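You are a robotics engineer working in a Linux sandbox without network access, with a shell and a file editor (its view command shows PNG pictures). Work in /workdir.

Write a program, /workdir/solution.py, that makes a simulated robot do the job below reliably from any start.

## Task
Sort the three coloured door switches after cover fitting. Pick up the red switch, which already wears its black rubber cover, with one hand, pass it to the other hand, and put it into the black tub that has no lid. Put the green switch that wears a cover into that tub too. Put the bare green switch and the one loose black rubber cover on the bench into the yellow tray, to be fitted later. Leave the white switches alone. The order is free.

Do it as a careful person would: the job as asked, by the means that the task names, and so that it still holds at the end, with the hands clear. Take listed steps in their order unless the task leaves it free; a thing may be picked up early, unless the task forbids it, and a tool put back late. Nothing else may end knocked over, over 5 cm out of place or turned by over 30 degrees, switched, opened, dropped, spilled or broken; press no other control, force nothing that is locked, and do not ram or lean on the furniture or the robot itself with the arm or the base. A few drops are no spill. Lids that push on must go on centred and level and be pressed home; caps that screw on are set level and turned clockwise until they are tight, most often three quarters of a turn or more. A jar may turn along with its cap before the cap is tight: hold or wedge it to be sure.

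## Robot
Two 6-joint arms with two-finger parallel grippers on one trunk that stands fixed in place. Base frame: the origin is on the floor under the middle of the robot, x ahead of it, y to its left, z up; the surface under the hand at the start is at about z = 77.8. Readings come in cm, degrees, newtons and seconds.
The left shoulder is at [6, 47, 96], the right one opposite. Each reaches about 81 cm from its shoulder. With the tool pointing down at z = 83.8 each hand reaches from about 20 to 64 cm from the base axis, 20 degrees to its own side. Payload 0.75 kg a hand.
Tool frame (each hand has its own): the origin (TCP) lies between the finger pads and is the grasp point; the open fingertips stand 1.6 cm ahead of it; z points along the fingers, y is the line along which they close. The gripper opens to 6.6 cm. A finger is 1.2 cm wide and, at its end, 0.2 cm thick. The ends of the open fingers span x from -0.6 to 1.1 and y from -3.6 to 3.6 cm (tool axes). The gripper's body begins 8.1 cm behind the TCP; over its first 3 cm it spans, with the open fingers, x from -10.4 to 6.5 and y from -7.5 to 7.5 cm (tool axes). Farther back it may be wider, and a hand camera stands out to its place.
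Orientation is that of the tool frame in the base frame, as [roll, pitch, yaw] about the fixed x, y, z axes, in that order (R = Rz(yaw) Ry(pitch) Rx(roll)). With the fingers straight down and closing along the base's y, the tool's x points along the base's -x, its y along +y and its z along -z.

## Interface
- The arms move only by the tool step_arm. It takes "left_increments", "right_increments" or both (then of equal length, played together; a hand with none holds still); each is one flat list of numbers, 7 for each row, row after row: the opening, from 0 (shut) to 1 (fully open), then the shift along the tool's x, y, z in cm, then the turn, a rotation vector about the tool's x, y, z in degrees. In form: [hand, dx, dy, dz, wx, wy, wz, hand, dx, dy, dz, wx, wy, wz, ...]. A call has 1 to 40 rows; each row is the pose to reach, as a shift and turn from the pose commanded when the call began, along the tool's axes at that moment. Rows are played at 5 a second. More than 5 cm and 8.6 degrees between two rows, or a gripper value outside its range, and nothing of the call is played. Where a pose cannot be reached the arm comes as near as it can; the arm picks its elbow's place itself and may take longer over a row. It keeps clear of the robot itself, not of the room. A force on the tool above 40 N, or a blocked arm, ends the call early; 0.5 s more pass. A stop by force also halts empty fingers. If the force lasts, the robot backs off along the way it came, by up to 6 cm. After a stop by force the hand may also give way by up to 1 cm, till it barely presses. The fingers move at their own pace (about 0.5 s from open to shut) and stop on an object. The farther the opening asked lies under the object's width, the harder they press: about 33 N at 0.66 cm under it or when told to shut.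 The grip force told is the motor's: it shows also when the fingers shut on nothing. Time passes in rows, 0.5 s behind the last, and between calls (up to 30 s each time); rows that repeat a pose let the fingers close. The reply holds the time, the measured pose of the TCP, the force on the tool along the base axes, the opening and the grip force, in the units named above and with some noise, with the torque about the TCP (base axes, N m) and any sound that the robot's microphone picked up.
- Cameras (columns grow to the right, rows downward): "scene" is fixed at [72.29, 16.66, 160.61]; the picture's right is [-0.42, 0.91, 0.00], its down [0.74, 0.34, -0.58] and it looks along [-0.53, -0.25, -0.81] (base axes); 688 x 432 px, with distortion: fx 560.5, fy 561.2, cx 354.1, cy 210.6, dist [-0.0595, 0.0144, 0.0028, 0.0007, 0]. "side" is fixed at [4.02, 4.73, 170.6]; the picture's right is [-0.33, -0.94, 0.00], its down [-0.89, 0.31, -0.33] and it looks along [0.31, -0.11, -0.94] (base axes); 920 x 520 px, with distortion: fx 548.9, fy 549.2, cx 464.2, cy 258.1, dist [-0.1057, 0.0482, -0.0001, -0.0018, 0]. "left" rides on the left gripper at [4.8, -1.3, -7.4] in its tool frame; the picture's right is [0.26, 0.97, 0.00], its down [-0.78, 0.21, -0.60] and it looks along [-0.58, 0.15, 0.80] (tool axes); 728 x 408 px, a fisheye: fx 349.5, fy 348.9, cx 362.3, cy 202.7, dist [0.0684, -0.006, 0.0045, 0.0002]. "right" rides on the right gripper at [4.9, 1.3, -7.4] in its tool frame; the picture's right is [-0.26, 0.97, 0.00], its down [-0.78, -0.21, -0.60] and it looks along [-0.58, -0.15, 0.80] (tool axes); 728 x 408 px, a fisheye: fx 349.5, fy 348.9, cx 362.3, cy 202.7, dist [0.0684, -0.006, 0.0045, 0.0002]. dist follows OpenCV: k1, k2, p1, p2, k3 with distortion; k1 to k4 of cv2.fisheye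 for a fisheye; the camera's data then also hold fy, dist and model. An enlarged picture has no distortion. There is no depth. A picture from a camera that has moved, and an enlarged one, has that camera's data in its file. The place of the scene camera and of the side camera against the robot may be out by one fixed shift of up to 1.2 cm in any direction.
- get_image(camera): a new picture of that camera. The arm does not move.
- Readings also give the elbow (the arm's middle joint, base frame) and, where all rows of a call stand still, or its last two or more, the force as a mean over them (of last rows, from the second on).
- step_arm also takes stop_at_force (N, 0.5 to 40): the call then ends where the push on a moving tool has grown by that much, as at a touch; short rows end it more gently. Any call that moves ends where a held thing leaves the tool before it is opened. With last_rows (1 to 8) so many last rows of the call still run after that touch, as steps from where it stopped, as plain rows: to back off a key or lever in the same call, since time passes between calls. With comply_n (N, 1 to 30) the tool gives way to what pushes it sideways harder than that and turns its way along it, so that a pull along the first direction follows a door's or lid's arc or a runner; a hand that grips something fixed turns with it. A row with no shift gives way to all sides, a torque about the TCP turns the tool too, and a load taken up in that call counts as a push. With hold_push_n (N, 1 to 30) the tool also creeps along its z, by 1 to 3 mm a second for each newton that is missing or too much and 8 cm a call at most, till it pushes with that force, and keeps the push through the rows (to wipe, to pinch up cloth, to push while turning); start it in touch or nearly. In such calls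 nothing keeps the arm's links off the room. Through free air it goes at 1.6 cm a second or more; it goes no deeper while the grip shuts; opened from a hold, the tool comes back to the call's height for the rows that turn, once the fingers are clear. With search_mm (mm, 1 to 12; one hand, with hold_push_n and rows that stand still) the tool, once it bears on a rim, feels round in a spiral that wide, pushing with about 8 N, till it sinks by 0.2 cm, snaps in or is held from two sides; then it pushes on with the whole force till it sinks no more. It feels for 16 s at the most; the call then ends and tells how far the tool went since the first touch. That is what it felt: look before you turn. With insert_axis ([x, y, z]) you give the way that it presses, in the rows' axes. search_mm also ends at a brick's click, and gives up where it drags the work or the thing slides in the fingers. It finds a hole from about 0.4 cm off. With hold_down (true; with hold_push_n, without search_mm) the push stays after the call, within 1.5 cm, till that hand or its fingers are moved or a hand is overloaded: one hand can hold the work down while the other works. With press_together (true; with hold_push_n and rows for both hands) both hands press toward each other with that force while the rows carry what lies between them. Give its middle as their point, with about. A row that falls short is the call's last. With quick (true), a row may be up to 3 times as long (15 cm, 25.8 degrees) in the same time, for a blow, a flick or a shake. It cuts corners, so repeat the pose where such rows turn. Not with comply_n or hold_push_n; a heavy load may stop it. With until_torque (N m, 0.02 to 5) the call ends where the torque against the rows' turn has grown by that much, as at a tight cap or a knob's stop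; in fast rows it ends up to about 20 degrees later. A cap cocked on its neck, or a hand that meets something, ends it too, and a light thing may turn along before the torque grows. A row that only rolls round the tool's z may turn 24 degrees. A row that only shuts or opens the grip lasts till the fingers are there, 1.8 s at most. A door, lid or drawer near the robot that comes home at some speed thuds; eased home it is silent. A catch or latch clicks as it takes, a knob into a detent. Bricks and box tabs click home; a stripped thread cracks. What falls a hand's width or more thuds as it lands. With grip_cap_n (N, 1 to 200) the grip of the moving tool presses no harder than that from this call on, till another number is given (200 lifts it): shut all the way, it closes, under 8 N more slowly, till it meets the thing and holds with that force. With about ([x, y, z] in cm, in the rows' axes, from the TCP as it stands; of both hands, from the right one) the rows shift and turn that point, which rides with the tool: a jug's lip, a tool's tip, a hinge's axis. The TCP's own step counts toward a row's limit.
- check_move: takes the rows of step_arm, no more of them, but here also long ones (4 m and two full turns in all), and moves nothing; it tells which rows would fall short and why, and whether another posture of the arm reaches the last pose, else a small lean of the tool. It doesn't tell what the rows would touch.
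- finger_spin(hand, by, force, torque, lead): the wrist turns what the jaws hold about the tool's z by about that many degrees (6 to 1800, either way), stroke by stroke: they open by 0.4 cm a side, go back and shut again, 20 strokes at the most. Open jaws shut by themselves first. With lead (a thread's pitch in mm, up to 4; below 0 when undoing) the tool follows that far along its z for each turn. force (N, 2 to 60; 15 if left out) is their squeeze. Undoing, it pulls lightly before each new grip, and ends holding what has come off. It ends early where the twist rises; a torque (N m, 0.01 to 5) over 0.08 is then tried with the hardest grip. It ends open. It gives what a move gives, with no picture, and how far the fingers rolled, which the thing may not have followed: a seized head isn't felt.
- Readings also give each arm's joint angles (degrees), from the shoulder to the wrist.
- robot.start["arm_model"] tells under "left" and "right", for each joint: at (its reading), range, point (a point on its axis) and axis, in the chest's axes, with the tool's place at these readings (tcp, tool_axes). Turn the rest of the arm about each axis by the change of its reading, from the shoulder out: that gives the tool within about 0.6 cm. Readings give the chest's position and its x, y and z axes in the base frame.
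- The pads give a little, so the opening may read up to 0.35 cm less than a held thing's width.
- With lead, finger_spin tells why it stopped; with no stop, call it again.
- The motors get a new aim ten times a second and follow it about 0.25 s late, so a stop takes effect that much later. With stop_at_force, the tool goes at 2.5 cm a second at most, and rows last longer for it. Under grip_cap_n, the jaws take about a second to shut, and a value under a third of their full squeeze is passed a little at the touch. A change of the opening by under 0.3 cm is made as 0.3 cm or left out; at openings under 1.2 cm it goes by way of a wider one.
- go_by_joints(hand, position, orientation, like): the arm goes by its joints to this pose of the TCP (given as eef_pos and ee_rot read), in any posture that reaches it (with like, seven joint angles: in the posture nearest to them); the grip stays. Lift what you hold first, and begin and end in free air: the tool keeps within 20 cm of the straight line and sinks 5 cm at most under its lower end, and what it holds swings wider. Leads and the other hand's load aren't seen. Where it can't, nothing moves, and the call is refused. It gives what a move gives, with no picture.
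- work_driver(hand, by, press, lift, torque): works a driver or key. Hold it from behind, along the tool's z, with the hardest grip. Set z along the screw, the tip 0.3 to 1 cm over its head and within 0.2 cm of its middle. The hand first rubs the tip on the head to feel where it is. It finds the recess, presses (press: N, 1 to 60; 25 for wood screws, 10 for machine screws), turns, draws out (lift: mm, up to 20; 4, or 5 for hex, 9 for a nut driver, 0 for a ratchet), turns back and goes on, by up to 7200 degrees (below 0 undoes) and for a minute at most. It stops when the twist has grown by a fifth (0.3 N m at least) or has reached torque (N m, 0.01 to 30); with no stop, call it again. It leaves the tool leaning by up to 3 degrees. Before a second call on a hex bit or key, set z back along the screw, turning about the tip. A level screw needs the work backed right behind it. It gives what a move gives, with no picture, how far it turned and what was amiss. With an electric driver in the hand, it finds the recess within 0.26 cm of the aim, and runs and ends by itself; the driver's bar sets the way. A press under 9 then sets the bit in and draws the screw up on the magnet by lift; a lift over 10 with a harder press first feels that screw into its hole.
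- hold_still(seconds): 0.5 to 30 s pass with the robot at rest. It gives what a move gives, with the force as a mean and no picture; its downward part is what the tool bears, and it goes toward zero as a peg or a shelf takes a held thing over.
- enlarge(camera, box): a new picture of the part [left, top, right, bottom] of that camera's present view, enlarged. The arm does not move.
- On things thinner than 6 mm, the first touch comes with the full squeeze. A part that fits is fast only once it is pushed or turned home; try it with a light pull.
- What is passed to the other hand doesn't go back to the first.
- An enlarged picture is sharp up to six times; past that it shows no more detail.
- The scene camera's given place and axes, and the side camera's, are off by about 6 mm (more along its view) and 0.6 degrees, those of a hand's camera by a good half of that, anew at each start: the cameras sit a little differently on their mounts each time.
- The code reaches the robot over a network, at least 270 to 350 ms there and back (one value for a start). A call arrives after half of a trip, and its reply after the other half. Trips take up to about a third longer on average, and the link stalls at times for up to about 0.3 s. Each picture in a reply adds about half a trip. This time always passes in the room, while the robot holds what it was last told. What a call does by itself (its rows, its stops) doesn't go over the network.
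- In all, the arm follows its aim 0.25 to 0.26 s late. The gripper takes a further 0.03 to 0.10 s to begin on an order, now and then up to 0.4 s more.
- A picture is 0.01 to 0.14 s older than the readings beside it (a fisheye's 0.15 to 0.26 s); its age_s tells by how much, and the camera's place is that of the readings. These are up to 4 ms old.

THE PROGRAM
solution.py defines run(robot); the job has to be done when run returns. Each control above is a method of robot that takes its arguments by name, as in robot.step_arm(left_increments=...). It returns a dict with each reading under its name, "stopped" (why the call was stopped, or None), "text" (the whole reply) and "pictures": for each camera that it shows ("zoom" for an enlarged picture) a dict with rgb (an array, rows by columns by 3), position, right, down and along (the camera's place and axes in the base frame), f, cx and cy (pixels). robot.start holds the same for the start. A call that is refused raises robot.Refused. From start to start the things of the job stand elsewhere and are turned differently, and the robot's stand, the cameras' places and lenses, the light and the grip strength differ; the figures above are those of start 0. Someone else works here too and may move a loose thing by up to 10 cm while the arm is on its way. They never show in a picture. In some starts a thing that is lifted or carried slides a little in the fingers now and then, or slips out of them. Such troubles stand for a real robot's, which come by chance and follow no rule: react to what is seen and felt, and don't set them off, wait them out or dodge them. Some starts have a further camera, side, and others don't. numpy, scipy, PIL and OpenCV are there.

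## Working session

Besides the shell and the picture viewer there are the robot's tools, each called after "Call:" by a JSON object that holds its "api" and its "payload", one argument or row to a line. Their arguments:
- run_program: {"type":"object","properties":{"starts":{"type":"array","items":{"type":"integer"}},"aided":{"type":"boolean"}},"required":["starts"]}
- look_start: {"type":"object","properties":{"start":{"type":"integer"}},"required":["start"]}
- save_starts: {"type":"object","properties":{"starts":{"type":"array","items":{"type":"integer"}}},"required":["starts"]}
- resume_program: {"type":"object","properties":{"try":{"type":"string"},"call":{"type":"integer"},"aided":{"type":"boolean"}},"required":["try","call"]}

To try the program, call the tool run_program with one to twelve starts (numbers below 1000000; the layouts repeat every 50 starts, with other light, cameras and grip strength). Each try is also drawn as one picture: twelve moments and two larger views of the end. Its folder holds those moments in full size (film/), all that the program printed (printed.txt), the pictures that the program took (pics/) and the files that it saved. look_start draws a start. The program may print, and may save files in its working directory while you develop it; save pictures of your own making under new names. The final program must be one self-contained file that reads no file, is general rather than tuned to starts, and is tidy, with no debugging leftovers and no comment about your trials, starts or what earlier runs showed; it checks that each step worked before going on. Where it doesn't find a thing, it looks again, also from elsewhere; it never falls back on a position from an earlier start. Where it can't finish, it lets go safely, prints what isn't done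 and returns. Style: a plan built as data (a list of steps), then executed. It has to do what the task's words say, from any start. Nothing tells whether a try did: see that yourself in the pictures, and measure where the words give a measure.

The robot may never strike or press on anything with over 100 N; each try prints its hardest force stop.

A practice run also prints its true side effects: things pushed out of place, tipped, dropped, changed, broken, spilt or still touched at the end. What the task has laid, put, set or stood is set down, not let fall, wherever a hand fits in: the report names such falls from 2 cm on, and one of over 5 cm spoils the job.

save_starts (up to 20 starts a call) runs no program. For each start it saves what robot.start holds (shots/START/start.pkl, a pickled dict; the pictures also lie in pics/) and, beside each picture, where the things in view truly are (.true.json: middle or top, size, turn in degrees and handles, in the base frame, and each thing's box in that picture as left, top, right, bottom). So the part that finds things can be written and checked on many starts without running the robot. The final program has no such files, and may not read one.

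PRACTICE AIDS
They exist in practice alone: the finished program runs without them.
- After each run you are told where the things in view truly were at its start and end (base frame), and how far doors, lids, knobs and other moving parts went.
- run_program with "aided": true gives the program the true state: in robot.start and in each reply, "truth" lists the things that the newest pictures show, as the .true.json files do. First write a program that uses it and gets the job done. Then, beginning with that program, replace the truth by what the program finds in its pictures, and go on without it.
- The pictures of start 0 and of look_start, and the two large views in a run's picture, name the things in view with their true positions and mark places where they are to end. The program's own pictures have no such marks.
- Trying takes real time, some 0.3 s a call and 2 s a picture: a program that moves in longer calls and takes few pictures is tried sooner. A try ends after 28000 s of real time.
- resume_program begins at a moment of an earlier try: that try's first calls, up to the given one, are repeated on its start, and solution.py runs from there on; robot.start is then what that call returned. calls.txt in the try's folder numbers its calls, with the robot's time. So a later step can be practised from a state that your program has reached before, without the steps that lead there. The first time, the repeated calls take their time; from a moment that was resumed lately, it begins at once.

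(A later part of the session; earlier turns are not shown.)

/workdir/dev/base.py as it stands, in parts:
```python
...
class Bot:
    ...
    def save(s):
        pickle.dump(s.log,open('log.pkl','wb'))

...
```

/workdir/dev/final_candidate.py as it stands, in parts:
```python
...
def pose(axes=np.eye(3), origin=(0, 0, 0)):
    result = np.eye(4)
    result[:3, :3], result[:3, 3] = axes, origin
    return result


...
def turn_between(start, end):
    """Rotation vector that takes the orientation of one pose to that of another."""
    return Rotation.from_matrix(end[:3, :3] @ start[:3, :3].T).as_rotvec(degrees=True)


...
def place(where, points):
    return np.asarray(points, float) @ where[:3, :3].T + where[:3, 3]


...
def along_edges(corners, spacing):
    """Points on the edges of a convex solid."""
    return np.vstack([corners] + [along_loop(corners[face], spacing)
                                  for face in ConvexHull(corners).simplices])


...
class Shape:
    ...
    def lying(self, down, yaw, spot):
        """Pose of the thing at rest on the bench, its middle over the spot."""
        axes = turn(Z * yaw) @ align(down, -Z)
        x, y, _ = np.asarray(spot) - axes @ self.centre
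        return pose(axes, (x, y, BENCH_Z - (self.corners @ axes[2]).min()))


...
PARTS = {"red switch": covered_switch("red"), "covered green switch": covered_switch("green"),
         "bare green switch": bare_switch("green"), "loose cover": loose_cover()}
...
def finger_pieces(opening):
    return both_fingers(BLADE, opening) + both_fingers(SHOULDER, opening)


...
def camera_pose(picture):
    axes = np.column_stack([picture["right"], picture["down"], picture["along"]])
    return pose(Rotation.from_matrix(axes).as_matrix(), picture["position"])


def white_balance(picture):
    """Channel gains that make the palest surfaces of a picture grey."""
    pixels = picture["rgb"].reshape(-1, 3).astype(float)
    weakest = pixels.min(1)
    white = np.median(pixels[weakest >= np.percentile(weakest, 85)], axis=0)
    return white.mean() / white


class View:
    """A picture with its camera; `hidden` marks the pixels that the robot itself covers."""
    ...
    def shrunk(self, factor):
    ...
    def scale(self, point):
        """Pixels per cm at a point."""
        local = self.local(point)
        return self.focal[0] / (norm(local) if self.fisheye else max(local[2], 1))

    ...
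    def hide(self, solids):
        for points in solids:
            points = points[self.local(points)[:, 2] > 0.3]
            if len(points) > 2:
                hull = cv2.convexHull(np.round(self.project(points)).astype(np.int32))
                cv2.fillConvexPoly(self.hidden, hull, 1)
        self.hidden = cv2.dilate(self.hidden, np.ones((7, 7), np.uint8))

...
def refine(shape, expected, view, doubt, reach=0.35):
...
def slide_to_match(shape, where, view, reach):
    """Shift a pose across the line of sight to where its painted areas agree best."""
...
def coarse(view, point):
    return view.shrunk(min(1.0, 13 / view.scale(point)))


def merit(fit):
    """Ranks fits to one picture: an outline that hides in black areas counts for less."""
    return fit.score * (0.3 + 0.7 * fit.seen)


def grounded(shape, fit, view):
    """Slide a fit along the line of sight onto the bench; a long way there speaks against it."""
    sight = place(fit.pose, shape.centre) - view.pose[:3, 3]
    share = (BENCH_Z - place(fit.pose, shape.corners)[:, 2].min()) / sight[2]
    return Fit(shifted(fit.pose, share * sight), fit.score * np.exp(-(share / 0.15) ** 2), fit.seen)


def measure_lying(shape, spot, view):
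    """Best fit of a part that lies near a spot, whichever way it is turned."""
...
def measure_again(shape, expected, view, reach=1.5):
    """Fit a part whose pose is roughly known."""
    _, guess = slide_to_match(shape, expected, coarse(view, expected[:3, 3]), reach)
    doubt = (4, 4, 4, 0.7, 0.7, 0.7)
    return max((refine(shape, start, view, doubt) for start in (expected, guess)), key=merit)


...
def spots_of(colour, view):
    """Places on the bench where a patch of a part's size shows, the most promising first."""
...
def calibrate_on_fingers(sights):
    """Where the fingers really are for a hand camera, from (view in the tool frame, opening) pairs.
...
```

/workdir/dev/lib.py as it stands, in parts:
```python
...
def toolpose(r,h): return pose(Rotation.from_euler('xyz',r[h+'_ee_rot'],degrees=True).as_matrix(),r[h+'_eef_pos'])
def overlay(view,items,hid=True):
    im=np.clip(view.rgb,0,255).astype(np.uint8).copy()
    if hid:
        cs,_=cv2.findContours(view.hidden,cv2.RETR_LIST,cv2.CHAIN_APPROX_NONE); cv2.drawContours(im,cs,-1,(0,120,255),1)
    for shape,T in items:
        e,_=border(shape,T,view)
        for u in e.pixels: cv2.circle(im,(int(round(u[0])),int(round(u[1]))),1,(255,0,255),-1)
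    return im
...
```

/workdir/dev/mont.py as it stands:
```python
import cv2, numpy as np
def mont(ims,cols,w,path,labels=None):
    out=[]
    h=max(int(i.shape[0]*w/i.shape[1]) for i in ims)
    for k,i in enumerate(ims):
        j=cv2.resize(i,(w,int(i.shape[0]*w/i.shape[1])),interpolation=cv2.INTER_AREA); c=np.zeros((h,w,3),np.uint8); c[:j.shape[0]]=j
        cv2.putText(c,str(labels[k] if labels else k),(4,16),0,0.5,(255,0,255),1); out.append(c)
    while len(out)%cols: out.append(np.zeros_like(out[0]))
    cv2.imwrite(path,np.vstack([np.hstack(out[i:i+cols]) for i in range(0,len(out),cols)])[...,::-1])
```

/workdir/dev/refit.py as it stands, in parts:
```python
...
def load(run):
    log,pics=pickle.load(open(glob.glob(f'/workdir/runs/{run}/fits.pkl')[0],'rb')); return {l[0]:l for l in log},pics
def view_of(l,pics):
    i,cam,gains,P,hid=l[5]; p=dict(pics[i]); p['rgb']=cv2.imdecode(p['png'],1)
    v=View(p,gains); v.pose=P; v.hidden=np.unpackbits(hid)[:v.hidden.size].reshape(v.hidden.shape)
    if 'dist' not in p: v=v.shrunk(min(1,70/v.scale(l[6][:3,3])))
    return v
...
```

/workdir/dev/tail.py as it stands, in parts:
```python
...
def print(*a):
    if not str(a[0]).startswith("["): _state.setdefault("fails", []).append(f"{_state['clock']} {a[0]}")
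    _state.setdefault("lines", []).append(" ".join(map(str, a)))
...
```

Call:
{"api": "resume_program", "payload": {
  "try": "020_start43",
  "call": 59
}}

```text
start 43: the program ran to its end; ended at 114 s after 6 calls; force stops 0; side effects: none; picture: runs/021_start43/film.png
truly, at the start (base frame, cm): red master switch middle [36.1, -18.4, 78.9], turned -90.0 degrees; upper black tub middle [45.5, 0.9, 81.1], turned -90.0 degrees; green master switch middle [45.1, -16.4, 78.9], turned -90.0 degrees; green master switch middle [31.2, 10.6, 78.6], turned -90.0 degrees; yellow rework tray middle [39.9, 23.8, 80.0], turned 11.0 degrees; rubber cover middle [30.0, 0.6, 78.6], turned -90.0 degrees; cover's boot middle [33.4, -17.0, 78.9], slid to 0.0 (shut 0.0, open 0.4); cover's boot middle [30.0, 2.0, 79.6], slid to 0.0 (shut 0.0, open 0.4); rubber cover middle [34.4, -18.4, 78.9], turned -90.0 degrees; switch plunger middle [29.3, 12.0, 78.7], slid to 0.0 (shut 0.0, open 0.8); cover's boot middle [42.4, -15.0, 78.9], slid to 0.0 (shut 0.0, open 0.4); rubber cover middle [43.4, -16.4, 78.9], turned -90.0 degrees
truly, at the end (base frame, cm): red master switch middle [36.1, -18.4, 78.9], turned -90.0 degrees; upper black tub middle [45.5, 0.9, 81.1], turned -90.0 degrees; green master switch middle [45.1, -16.4, 78.9], turned -90.0 degrees; green master switch middle [37.2, 22.2, 79.0], turned -155.0 degrees; yellow rework tray middle [39.9, 24.0, 80.0], turned 12.0 degrees; rubber cover middle [30.0, 0.6, 78.6], turned -90.0 degrees; cover's boot middle [30.0, 2.0, 79.6], slid to 0.0 (shut 0.0, open 0.4); cover's boot middle [33.4, -17.0, 78.9], slid to 0.0 (shut 0.0, open 0.4); rubber cover middle [34.4, -18.4, 78.9], turned -90.0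 degrees; cover's boot middle [42.4, -15.0, 78.9], slid to 0.0 (shut 0.0, open 0.4); rubber cover middle [43.4, -16.4, 78.9], turned -90.0 degrees; switch plunger middle [37.7, 24.6, 79.1], slid to 0.0 (shut 0.0, open 0.8); switch plunger middle [64.2, 1.9, 78.9], slid to 0.0 (shut 0.0, open 0.8); bare door switch middle [65.3, 4.0, 78.8], turned 7.0 degrees; bare door switch middle [55.4, -36.8, 79.8], turned -52.0 degrees; switch plunger middle [56.5, -32.6, 78.9], slid to 0.0 (shut 0.0, open 0.8)
truly, parts that move: cover's boot slides from 0 (shut) to 4 (open) mm: 0 at the start, 0 to 0 on the way, 0 at the end; switch plunger slides from 0 (shut) to 8 (open) mm: 0 at the start, 0 to 0 on the way, 0 at the end
[27.6, -1.23, 80.67] [170.9, 24.8, -173.6] [0.6, -4.6, 4.9] 6.57
0.5 every row is in reach
1.0 every row is in reach
1.5 every row is in reach
2.5 every row is in reach
clock: 114.0
left_eef_pos: [27.8, -1.32, 80.15]
left_ee_rot: [171.5, 25.0, -174.0]
left_ft_force: [-7.6, -6.8, 23.2]
left_mean force: [-7.31, -7.89, 23.98]
left_moment: [0.26, 0.27, 0.0]
left_gripper_width: 6.3
left_grasp_force: 0.0
left_joint angles: [75.2, 49.9, 0.0, 65.2, -27.2, 72.2, 93.2]
left_elbow: [12.89, 21.1, 110.79]
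right_eef_pos: [29.61, -34.36, 106.0]
right_ee_rot: [179.0, 0.2, 179.9]
right_ft_force: [0.3, 1.6, -0.7]
right_mean force: [0.63, 0.18, 0.2]
right_moment: [0.0, 0.02, 0.0]
right_gripper_width: 2.64
right_grasp_force: 0.1
right_joint angles: [27.6, -17.6, 0.0, 108.5, 0.8, 88.6, 27.7]
right_elbow: [3.0, -48.59, 126.41]
left joints allow a turn about the tool's z of: [130.0, -80.0]
chest position: [-0.04, 0.03, 95.99]
chest axes: [[1.0, 0.0, 0.0005], [0.0, 1.0, -0.0003], [-0.0005, 0.0003, 1.0]]
```

```bash
cd /workdir; cp dev/final_candidate.py solution.py; md5sum solution.py
```

```text
e9934a298698547519dc26ef9c2c26e0  solution.py
```

View /workdir/view/a.png

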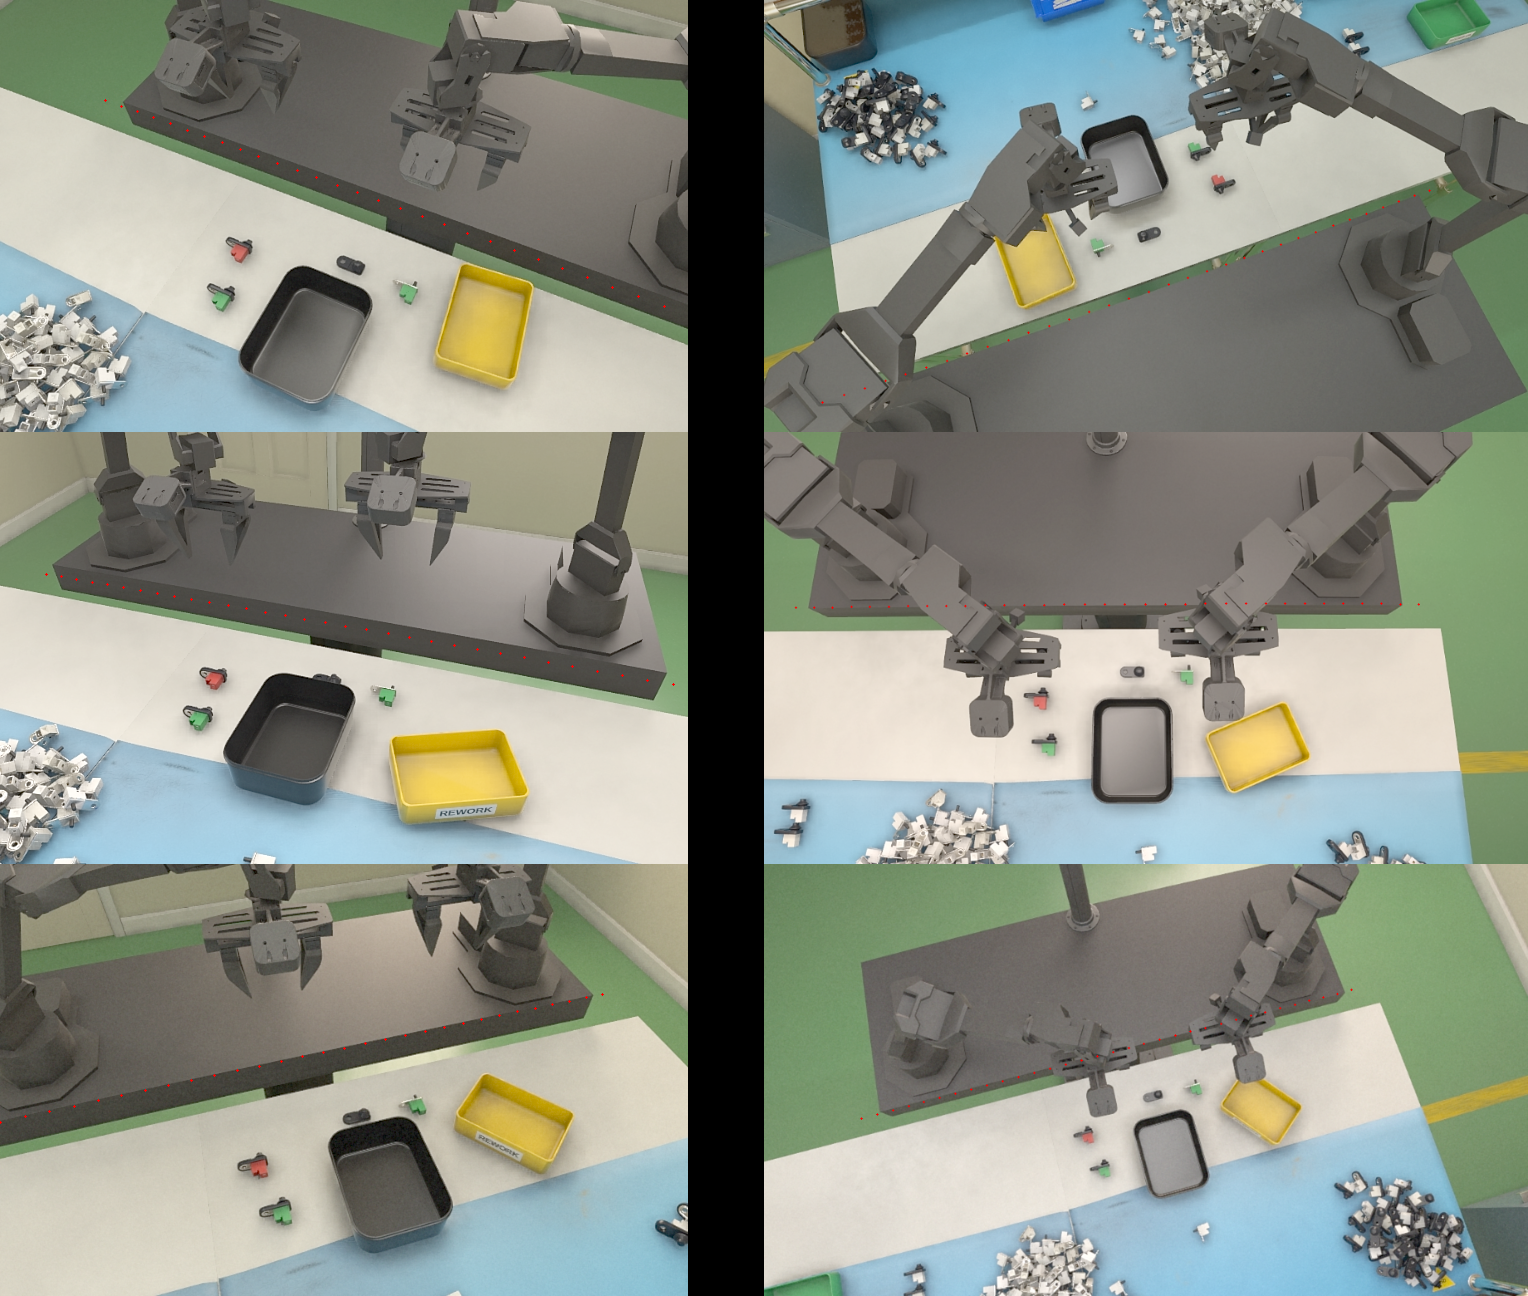

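```bash
cd /workdir; cat dev/lib.py | head -70; cat dev/tail.py | head -90
```

```text
import sys, glob, pickle, json, time
sys.path.insert(0,'/workdir/dev')
from mont import mont
exec(''.join(open(f).read() for f in sorted(glob.glob('/workdir/src/*.py'))))
SHAPES = {**PARTS, **CONTAINERS}
np.set_printoptions(precision=2,suppress=True,linewidth=200)
def toolpose(r,h): return pose(Rotation.from_euler('xyz',r[h+'_ee_rot'],degrees=True).as_matrix(),r[h+'_eef_pos'])
def overlay(view,items,hid=True):
    im=np.clip(view.rgb,0,255).astype(np.uint8).copy()
    if hid:
        cs,_=cv2.findContours(view.hidden,cv2.RETR_LIST,cv2.CHAIN_APPROX_NONE); cv2.drawContours(im,cs,-1,(0,120,255),1)
    for shape,T in items:
        e,_=border(shape,T,view)
        for u in e.pixels: cv2.circle(im,(int(round(u[0])),int(round(u[1]))),1,(255,0,255),-1)
    return im
def truth(s):
    th={}
    for f in glob.glob(f'/workdir/shots/{s}/pics/*.true.json'):
        for t in json.load(open(f))['things']: th[(t['name'],tuple(t['centre']))]=t
    return list(th.values())


# ================================================================ development only
import pickle as _pk, time as _time, os as _os
np.set_printoptions(precision=2, suppress=True, linewidth=200)
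SHAPES = {**PARTS, **CONTAINERS}
_state = {"n": 0, "clock": 0, "truth": None, "log": []}
def _say(*a): print(f"[{_state['clock']:6.1f}]", *a)
def _overlay(view, items, tag):
    im = np.clip(view.rgb, 0, 255).astype(np.uint8).copy()
    cs, _ = cv2.findContours(view.hidden, cv2.RETR_LIST, cv2.CHAIN_APPROX_NONE); cv2.drawContours(im, cs, -1, (0, 120, 255), 1)
    for shape, T in items:
        e, _ = border(shape, T, view)
        for u in e.pixels: cv2.circle(im, (int(round(u[0])), int(round(u[1]))), 1, (255, 0, 255), -1)
    _state["n"] += 1
    cv2.putText(im, tag, (4, im.shape[0] - 8), 0, 0.6, (0, 255, 255), 2)
    cv2.imwrite(f"fit_{_state['n']:03d}.jpg", im[..., ::-1]); return _state["n"]
_depth = [0]
def _wrap_fit(name):
    inner = globals()[name]
    def outer(shape, *a, **k):
        _depth[0] += 1
        try: fit = inner(shape, *a, **k)
        finally: _depth[0] -= 1
        if _depth[0] == 0:
            view = [x for x in a if isinstance(x, View)][0]; who = [n for n, s in SHAPES.items() if s is shape][0]
            n = _overlay(view, [(shape, fit.pose)], f"{who} {fit.score:.2f} {fit.seen:.2f}")
            exp = [x for x in a if isinstance(x, np.ndarray) and x.shape == (4, 4)]
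            d = f" moved {place(fit.pose, shape.centre) - place(exp[0], shape.centre)} rot {turn_between(exp[0], fit.pose).round(0)}" if exp else f" x {fit.pose[:3,0]} y {fit.pose[:3,1]}"
            _say(f"   #{n} {name} {who} sc {fit.score:.2f} seen {fit.seen:.2f} at {place(fit.pose, shape.centre)}{d}")
            _state["log"].append((n, name, who, [x for x in a if not isinstance(x, View)], k, getattr(view, "source", None), fit.pose, fit.score))
        return fit
    globals()[name] = outer
for _n in ("rate", "refine", "measure_lying", "measure_again", "measure_container"): _wrap_fit(_n)
def _wrap(cls, name, before=None, after=None):
    inner = getattr(cls, name)
    def outer(self, *a, **k):
        if before: before(self, *a, **k)
        r = inner(self, *a, **k)
        if after: after(self, r, *a, **k)
        return r
    outer.__name__ = name; setattr(cls, name, outer)
for _n in ("prepare", "pick", "hand_over", "put", "inspect", "clear_hands"):
    _wrap(Job, _n, before=lambda s, step=None: step and _say("=====", *[x for x in step if x]))
def _after_move(arm, r, target, **k):
    if k.get("tolerance", 1) < 0.45: _say(f"   {arm.hand} at {arm.tool[:3,3]} err {arm.tool[:3,3]-target[:3,3]} rot {norm(turn_between(arm.tool,target)):.1f} F {_state['r'][arm.hand+'_ft_force']}")
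_wrap(Arm, "move", after=_after_move)
_wrap(Arm, "set_opening", after=lambda arm, r, o: o < 6.5 and _say(f"   {arm.hand} opening {o:.1f} -> {arm.width} force {_state['r'][arm.hand+'_grasp_force']} F {_state['r']['left_ft_force']} {_state['r']['right_ft_force']}"))
_wrap(HandCamera, "calibrate", after=lambda c, r: _say(f"   calib {c.name} {r:.2f} {c.mount[:3,3]-c.told_mount[:3,3]}"))
_wrap(Job, "close_in", before=lambda s, arm, part, where, grasp: _say(f"   grasp {arm.hand} {grasp.grip.name} axis {grasp.grip.axis} along {grasp.pose[:3,2]} q {arm.chain.solve(where@grasp.pose)}"))
_wrap(Job, "hover", after=lambda s, r, arm, name: _say(f"   set_down {r[1][:3,3]} z {r[1][:3,2]} q {arm.chain.solve(r[1])} gap {min(Gripper.at(arm.load.width + RELEASE_ROOM).gap(shifted(r[1], h * Z), place(r[0], CONTAINERS[name].surface)) for h in (0, 3)):.1f}"))
_wrap(Arm, "ease_to", after=lambda arm, r, t: _say(f"   {arm.hand} ease {arm.tool[:3,3]} err {arm.tool[:3,3]-t[:3,3]} rot {norm(turn_between(arm.tool,t)):.1f} touch {r} F {_state['r'][arm.hand+'_ft_force']}"))
def _tag_view(cam, view, picture): view.source = (_state["pic"], cam.name, cam.gains, view.pose, np.packbits(view.hidden))
for _c in (Camera, HandCamera): _wrap(_c, "develop", after=_tag_view)
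class _Robot:
    def __init__(s, robot): s._r = robot; s.start = robot.start; s.Refused = robot.Refused; s.calls = 0; s.pics = []
    def __getattr__(s, name):
        def call(**k):
            r = getattr(s._r, name)(**k); s.calls += 1
            if "clock" in r: _state["clock"] = r["clock"]; _state["r"] = r
            if name == "step_arm": _state.setdefault("moves", []).append((k, {a: b for a, b in r.items() if a not in ("pictures", "text")}))
            if r.get("stopped"): _say("   STOPPED call", s.calls, r["stopped"], "|", r["text"].split("\n")[0][:200])
            elif "microphone" in r["text"] or "sound" in r["text"] or "heard" in r["text"]: _say("   SOUND", r["text"][-200:])
            for p in r.get("pictures", {}).values():
                q = {k: v for k, v in p.items() if k != "rgb"}; q["png"] = cv2.imencode(".jpg", p["rgb"], [1, 97])[1]
                s.pics.append(q); _state["pic"] = len(s.pics) - 1
            return r
        return call
_print = print
def print(*a):
    if not str(a[0]).startswith("["): _state.setdefault("fails", []).append(f"{_state['clock']} {a[0]}")
    _state.setdefault("lines", []).append(" ".join(map(str, a)))
_run = run
def run(robot):
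    _state["r"] = robot.start; r = _Robot(robot); t0 = _time.process_time()
    _say("cameras", list(robot.start["pictures"]))
    try: _run(r)
    finally:
        _say("failures:", _state.get("fails"))
        _say("calls", r.calls, "pics", len(r.pics), "cpu", round(_time.process_time() - t0))
        open("trace.txt", "w").write("\n".join(_state["lines"])); _print("\n".join(_state.get("fails", [])))
        _pk.dump((_state["log"], r.pics), open("fits.pkl", "wb"))
        _pk.dump(({a: b for a, b in robot.start.items() if a != "pictures"}, _state.get("moves")), open("moves.pkl", "wb"))
```

```bash
cd /workdir; cat > dev/t21.py <<'EOF'
import sys; sys.path.insert(0,'/workdir/dev')
from lib import *
from PIL import Image
D='runs/020_start43/pics/'
def pic(n):
    j=json.load(open(D+n+'.json')); j['rgb']=np.asarray(Image.open(D+n+'.png').convert('RGB')); return j
st=pickle.load(open('shots/0/start.pkl','rb'))
told=inv(toolpose(st,'left'))@camera_pose(st['pictures']['left'])
g=white_balance(pic('000_left'))
sights=[(View(pic('000_left'),g),6.59),(View(pic('005_left'),g),2.5)]
for v,_ in sights: v.pose=told
f,sup=calibrate_on_fingers(sights); mount=inv(f)@told; print('calib',sup,mount[:3,3]-told[:3,3],turn_between(told,mount))
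def dev(n,w=6.6):
    p=pic(n); T=camera_pose(p)@inv(told); v=View(p,g); v.pose=T@mount
    v.hide([place(T,along_edges(x,.5)) for x in finger_pieces(w)]); return v,T
sh=PARTS['loose cover']; ims=[]
for wide,z in (('066_left','067_zoom'),('092_left','093_zoom')):
    v,T=dev(wide); spots=spots_of('black',v); print('spots',spots)
    spot=min(spots,key=lambda s:norm(s-(30,0,78.8))) if spots else np.array([30,0,78.8])
    v,T=dev(z); v=v.shrunk(min(1,70/v.scale(spot)))
    small, doubt = coarse(v, spot), (4, 4, 10, 2, 2, 1)
    for down in sh.downs:
        gs=sorted([slide_to_match(sh, sh.lying(down, yaw, spot), small, 2.0) for yaw in range(0,360,15)],key=lambda g:-g[0])
        fit=refine(sh,gs[0][1],v,doubt); gr=grounded(sh,fit,v)
        print('  down',np.array(down),'score %.2f seen %.2f grounded %.2f'%(fit.score,fit.seen,gr.score),'y',fit.pose[:3,1],'x',fit.pose[:3,0],place(gr.pose,sh.centre))
    fit=measure_lying(sh,spot,v); print(z,fit.score,fit.seen,place(fit.pose,sh.centre),'x',fit.pose[:3,0],'y',fit.pose[:3,1]); ims.append(overlay(v,[(sh,fit.pose)]))
    w=fit.pose
    for n in (('071_zoom','074_zoom','077_zoom') if z[:3]=='067' else ('099_zoom','101_zoom','104_zoom')):
        v,T=dev(n,6.6 if z[:3]=='067' else 4.1); v=v.shrunk(min(1,70/v.scale(w[:3,3]))); fit=measure_again(sh,w,v); w=fit.pose
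        print(n,'%.2f %.2f'%(fit.score,fit.seen),place(w,sh.centre),'x',w[:3,0],'y',w[:3,1],'low',place(w,sh.corners)[:,2].min()); ims.append(overlay(v,[(sh,w)]))
out=Image.new('RGB',(4*450,900))
for i,im in enumerate(ims): out.paste(Image.fromarray(im).resize((450,450)),(450*(i%4),450*(i//4)))
out.save('view/a.png')
EOF
python3 dev/t21.py
```

```text
calib 0.5842217484008528 [-0.02 -0.09 -0.24] [0.07 0.14 0.09]
spots [array([ 34.64, -20.25,  78.8 ]), array([28.34, -1.05, 78.8 ])]
  down [-0. -1. -0.] score 0.81 seen 1.00 grounded 0.81 y [0.03 0.07 1.  ] x [-0.06  1.   -0.06] [28.75 -1.1  78.96]
  down [-0.35  0.94  0.  ] score 0.37 seen 0.97 grounded 0.37 y [-0.02  0.35 -0.94] x [-0.05  0.93  0.35] [28.21 -0.98 78.41]
  down [-0.05  0.53  0.85] score 0.81 seen 0.88 grounded 0.79 y [ 0.82  0.2  -0.54] x [-0.16  0.98  0.13] [28.93 -1.03 78.75]
  down [-0.05  0.53 -0.85] score 0.57 seen 0.88 grounded 0.54 y [ 0.84 -0.01 -0.55] x [ 0.   -1.    0.01] [28.95 -1.05 78.72]
  down [0. 0. 1.] score 0.34 seen 0.81 grounded 0.33 y [ 1.   -0.09 -0.01] x [0.09 1.   0.  ] [28.41 -1.25 78.91]
  down [-0. -0. -1.] score 0.24 seen 0.81 grounded 0.24 y [ 1.   -0.02 -0.  ] x [-0.02 -1.   -0.02] [28.58 -1.26 78.94]
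  down [1. 0. 0.] score 0.40 seen 0.83 grounded 0.39 y [ 0.97 -0.25 -0.03] x [-0.01  0.05 -1.  ] [28.05 -0.15 80.32]
067_zoom 0.8103281965873057 1.0 [28.75 -1.1  78.96] x [-0.06  1.   -0.06] y [0.03 0.07 1.  ]
071_zoom 0.87 1.00 [28.49 -0.58 78.15] x [-0.06  1.   -0.06] y [0.03 0.06 1.  ] low 76.9929053679584
074_zoom 0.89 1.00 [28.59 -0.26 78.42] x [-0.06  1.   -0.07] y [0.03 0.07 1.  ] low 77.23957156414379
077_zoom 0.88 1.00 [28.67 -0.24 78.51] x [-0.06  1.   -0.07] y [0.03 0.07 1.  ] low 77.32258011209474
spots [array([28.3 , -1.06, 78.8 ]), array([ 34.76, -20.44,  78.8 ])]
  down [-0. -1. -0.] score 0.82 seen 1.00 grounded 0.82 y [0.03 0.06 1.  ] x [-0.06  1.   -0.06] [28.71 -1.13 78.96]
  down [-0.35  0.94  0.  ] score 0.37 seen 0.97 grounded 0.37 y [-0.02  0.36 -0.93] x [-0.05  0.93  0.36] [28.16 -1.01 78.42]
  down [-0.05  0.53  0.85] score 0.82 seen 0.86 grounded 0.80 y [ 0.82  0.21 -0.54] x [-0.16  0.98  0.14] [28.89 -1.05 78.75]
  down [-0.05  0.53 -0.85] score 0.57 seen 0.88 grounded 0.55 y [ 0.84 -0.01 -0.55] x [ 0.   -1.    0.02] [28.91 -1.06 78.72]
  down [0. 0. 1.] score 0.33 seen 0.81 grounded 0.32 y [ 1.   -0.09 -0.01] x [ 0.09  1.   -0.01] [28.36 -1.29 78.92]
  down [-0. -0. -1.] score 0.25 seen 0.80 grounded 0.24 y [ 1.   -0.03 -0.02] x [-0.03 -1.   -0.02] [28.54 -1.3  78.94]
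  down [1. 0. 0.] score 0.50 seen 0.81 grounded 0.49 y [ 1.    0.03 -0.  ] x [-0.    0.04 -1.  ] [28.15  0.   80.32]
093_zoom 0.8239996207631572 1.0 [28.69 -1.11 79.03] x [-0.05  1.   -0.08] y [0.05 0.09 1.  ]
099_zoom 0.96 1.00 [28.96 -0.96 79.02] x [-0.06  1.   -0.06] y [0.04 0.07 1.  ] low 77.83652974459552
101_zoom 0.96 1.00 [28.98 -0.71 79.1 ] x [-0.07  1.   -0.06] y [0.05 0.07 1.  ] low 77.9168707964975
104_zoom 0.94 1.00 [29.06 -0.58 79.08] x [-0.07  1.   -0.06] y [0.04 0.07 1.  ] low 77.90379842234125
```

View /workdir/view/a.png

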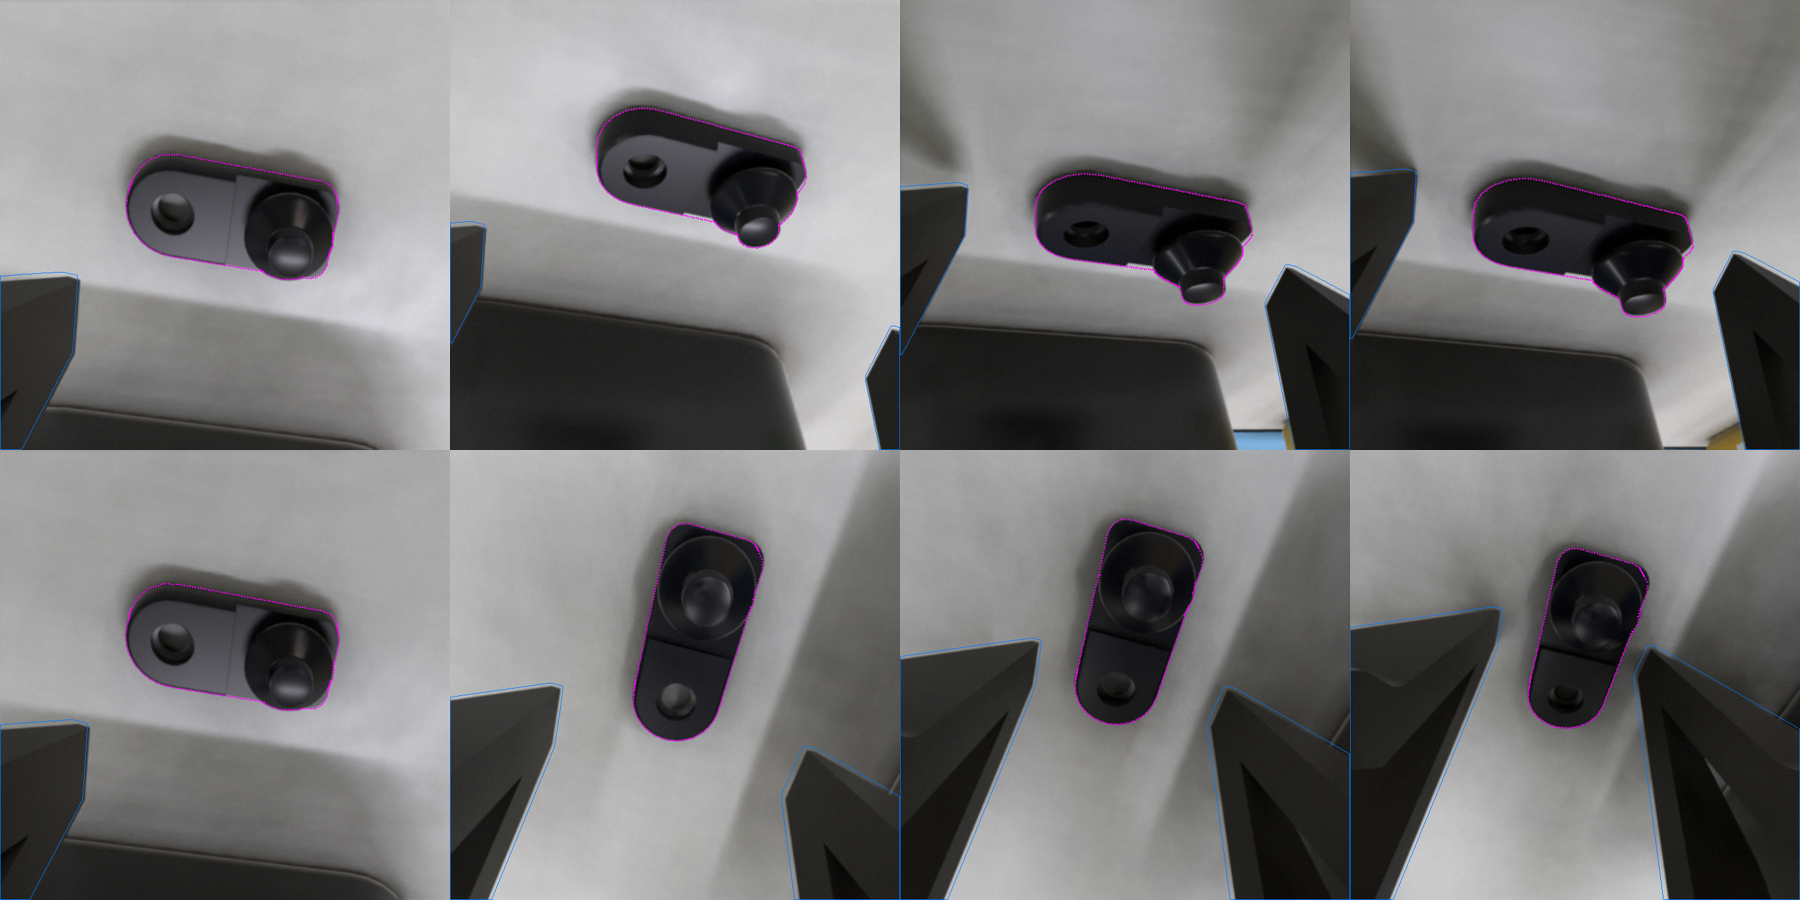

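```bash
cd /workdir; cat dev/refit.py; nproc; ls runs/*/fits.pkl | wc -l
```

```text
from lib import *
def load(run):
    log,pics=pickle.load(open(glob.glob(f'/workdir/runs/{run}/fits.pkl')[0],'rb')); return {l[0]:l for l in log},pics
def view_of(l,pics):
    i,cam,gains,P,hid=l[5]; p=dict(pics[i]); p['rgb']=cv2.imdecode(p['png'],1)
    v=View(p,gains); v.pose=P; v.hidden=np.unpackbits(hid)[:v.hidden.size].reshape(v.hidden.shape)
    if 'dist' not in p: v=v.shrunk(min(1,70/v.scale(l[6][:3,3])))
    return v
if __name__=='__main__':
    log,pics=load(sys.argv[1]); ims=[];ns=[int(x) for x in sys.argv[2:]]
    for n in ns:
        l=log[n]; v=view_of(l,pics); sh=SHAPES[l[2]]; args=l[3][:1] if l[1]=='measure_lying' else l[3]
        t0=time.time()
        f=globals()[l[1]](sh,*args[:1],v,*args[1:],**l[4])
        print(n,l[1],l[2],f'was {l[7]:.2f} now {f.score:.2f} seen {f.seen:.2f}',place(f.pose,sh.centre),f.pose[:3,0],f.pose[:3,1],f'{time.time()-t0:.1f}s', sits_on_switch(f.pose,v) if sh.colour=='black' else '')
        ims.append(overlay(v,[(sh,f.pose)]))
    cols=4 if len(ns)>6 else 3 if len(ns)>4 else 2 if len(ns)>1 else 1
    mont(ims,cols,min(1700//cols,728),'/workdir/view/a.png',ns)
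2
70
```

```bash
cd /workdir; cat > dev/t22.py <<'EOF'
import sys; sys.path.insert(0,'/workdir/dev')
from refit import *
from multiprocessing import Pool
cv2.setNumThreads(1)
def sides(shape,spot,view):
    small, doubt = coarse(view, spot), (4, 4, 10, 2, 2, 1); out=[]
    for down in shape.downs:
        guesses = [slide_to_match(shape, shape.lying(down, yaw, spot), small, 2.0) for yaw in range(0, 360, 15)]
        guesses = [guess for _, guess in sorted(guesses, key=lambda g: -g[0])]
        runner_up = next(g for g in guesses if norm(turn_between(g, guesses[0])) > 50)
        fits=[refine(shape, guess, view, doubt) for guess in (guesses[0], runner_up)]
        f=max(fits,key=lambda f:merit(grounded(shape,f,view)))
        out.append(max(merit(grounded(shape,x,view)) for x in (f,refine(shape,f.pose,view,doubt))))
    return np.array(out)
def job(run):
    log,pics=load(run); res=[]
    for n,l in log.items():
        if l[1]=='measure_lying' and l[2]=='loose cover' and l[5] and l[5][1] in ('left','right') and l[7]>0.45:
            m=sides(PARTS[l[2]],l[3][0],view_of(l,pics)); res.append((run,n,l[6][2,1],place(l[6],PARTS[l[2]].centre),m))
    return res
if __name__=='__main__':
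    runs=[f.split('/')[-2] for f in sorted(glob.glob('/workdir/runs/*/fits.pkl'))]
    with Pool(2) as p: R=sum(p.map(job,runs,1),[])
    pickle.dump(R,open('/workdir/dev/t22.pkl','wb'))
    R.sort(key=lambda r:r[4][0]/r[4][1:].max())
    print(len(R))
    for r in R[:36]: print(r[0],r[1],'y_z %.2f'%r[2],r[3],r[4],'ratio %.2f'%(r[4][0]/r[4][1:].max()))
EOF
OMP_NUM_THREADS=1 timeout 560 python3 dev/t22.py
```

```text
202
013_start27 88 y_z 0.02 [ 48.83 -15.41  79.03] [0.14 0.18 0.28 0.25 0.14 0.49 0.36] ratio 0.30
013_start30 100 y_z 0.03 [ 42.82 -21.37  79.  ] [0.24 0.23 0.38 0.32 0.33 0.79 0.26] ratio 0.31
013_start27 47 y_z 0.01 [27.71 13.21 79.05] [0.29 0.41 0.94 0.49 0.6  0.48 0.42] ratio 0.31
012_start27 55 y_z 0.00 [ 47.67 -16.32  79.03] [0.25 0.25 0.17 0.2  0.31 0.79 0.81] ratio 0.32
013_start27 125 y_z 0.03 [ 48.87 -15.17  79.  ] [0.16 0.17 0.29 0.38 0.14 0.49 0.36] ratio 0.32
012_start27 61 y_z 0.01 [ 47.7  -16.26  79.07] [0.25 0.22 0.17 0.19 0.28 0.76 0.79] ratio 0.32
013_start30 189 y_z -0.00 [ 42.87 -21.3   78.92] [0.25 0.24 0.38 0.31 0.35 0.75 0.26] ratio 0.33
012_start27 67 y_z 0.02 [ 47.74 -16.28  79.1 ] [0.24 0.13 0.18 0.24 0.29 0.66 0.73] ratio 0.33
012_start27 79 y_z 0.02 [ 47.73 -16.27  79.11] [0.24 0.18 0.18 0.18 0.29 0.66 0.72] ratio 0.33
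013_start27 75 y_z 0.02 [ 39.52 -21.23  79.04] [0.29 0.36 0.34 0.4  0.63 0.86 0.33] ratio 0.34
012_start27 73 y_z 0.01 [ 47.71 -16.32  79.09] [0.25 0.23 0.17 0.19 0.31 0.71 0.72] ratio 0.34
012_start27 43 y_z 0.01 [ 47.73 -16.3   79.1 ] [0.25 0.23 0.17 0.19 0.28 0.73 0.73] ratio 0.34
012_start27 49 y_z 0.02 [ 47.7  -16.28  79.09] [0.24 0.13 0.18 0.19 0.29 0.68 0.71] ratio 0.34
013_start27 59 y_z 0.02 [ 39.56 -21.23  79.04] [0.26 0.37 0.28 0.36 0.63 0.77 0.21] ratio 0.35
013_start27 96 y_z 0.02 [ 39.58 -21.25  79.04] [0.27 0.41 0.4  0.37 0.63 0.77 0.21] ratio 0.35
013_start27 45 y_z 0.02 [ 39.51 -21.23  79.04] [0.31 0.37 0.36 0.41 0.6  0.88 0.34] ratio 0.35
013_start27 121 y_z 0.02 [ 38.28 -18.28  78.95] [0.31 0.37 0.37 0.81 0.43 0.85 0.41] ratio 0.36
013_start27 84 y_z 0.02 [ 38.32 -18.25  78.96] [0.31 0.36 0.37 0.8  0.44 0.84 0.4 ] ratio 0.36
013_start30 120 y_z 0.02 [ 34.45 -21.24  78.97] [0.28 0.26 0.31 0.4  0.39 0.77 0.43] ratio 0.37
013_start27 133 y_z 0.02 [ 39.54 -21.19  79.05] [0.29 0.4  0.33 0.43 0.64 0.78 0.26] ratio 0.37
013_start30 142 y_z 0.02 [ 34.37 -20.96  78.98] [0.28 0.25 0.32 0.48 0.37 0.75 0.43] ratio 0.37
013_start30 88 y_z 0.02 [ 34.44 -21.29  78.97] [0.29 0.33 0.31 0.4  0.38 0.76 0.44] ratio 0.38
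013_start30 159 y_z 0.02 [ 34.43 -21.24  78.97] [0.28 0.25 0.31 0.48 0.38 0.75 0.43] ratio 0.38
013_start27 112 y_z 0.02 [ 39.56 -21.24  79.05] [0.32 0.35 0.41 0.41 0.64 0.84 0.23] ratio 0.38
013_start30 182 y_z 0.02 [ 34.45 -21.25  78.97] [0.29 0.24 0.34 0.45 0.38 0.76 0.42] ratio 0.38
013_start30 52 y_z 0.03 [28.41 13.26 79.22] [0.35 0.28 0.35 0.87 0.28 0.62 0.37] ratio 0.40
013_start27 117 y_z -0.94 [45.97  2.87 78.4 ] [0.18 0.36 0.36 0.25 0.26 0.29 0.45] ratio 0.40
013_start27 80 y_z -0.94 [46.    2.97 78.4 ] [0.19 0.36 0.39 0.27 0.28 0.32 0.47] ratio 0.41
013_start30 98 y_z 0.04 [ 34.09 -23.66  79.06] [0.36 0.41 0.26 0.22 0.5  0.85 0.7 ] ratio 0.42
013_start30 187 y_z 0.02 [ 42.84 -18.97  78.98] [0.31 0.34 0.28 0.42 0.36 0.74 0.42] ratio 0.42
013_start30 96 y_z 0.02 [ 42.81 -18.93  78.98] [0.32 0.35 0.28 0.41 0.37 0.76 0.3 ] ratio 0.43
013_start30 122 y_z 0.04 [ 34.04 -23.65  79.06] [0.39 0.4  0.41 0.82 0.38 0.87 0.41] ratio 0.44
013_start30 97 y_z 0.03 [ 43.04 -21.58  78.96] [0.4  0.35 0.36 0.9  0.4  0.88 0.4 ] ratio 0.45
013_start30 161 y_z 0.04 [ 34.03 -23.66  79.06] [0.39 0.39 0.43 0.81 0.38 0.87 0.44] ratio 0.45
013_start30 184 y_z 0.04 [ 34.02 -23.65  79.06] [0.39 0.4  0.42 0.82 0.39 0.86 0.42] ratio 0.45
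013_start30 90 y_z 0.03 [ 34.03 -23.66  79.03] [0.39 0.4  0.42 0.83 0.38 0.87 0.42] ratio 0.45
```

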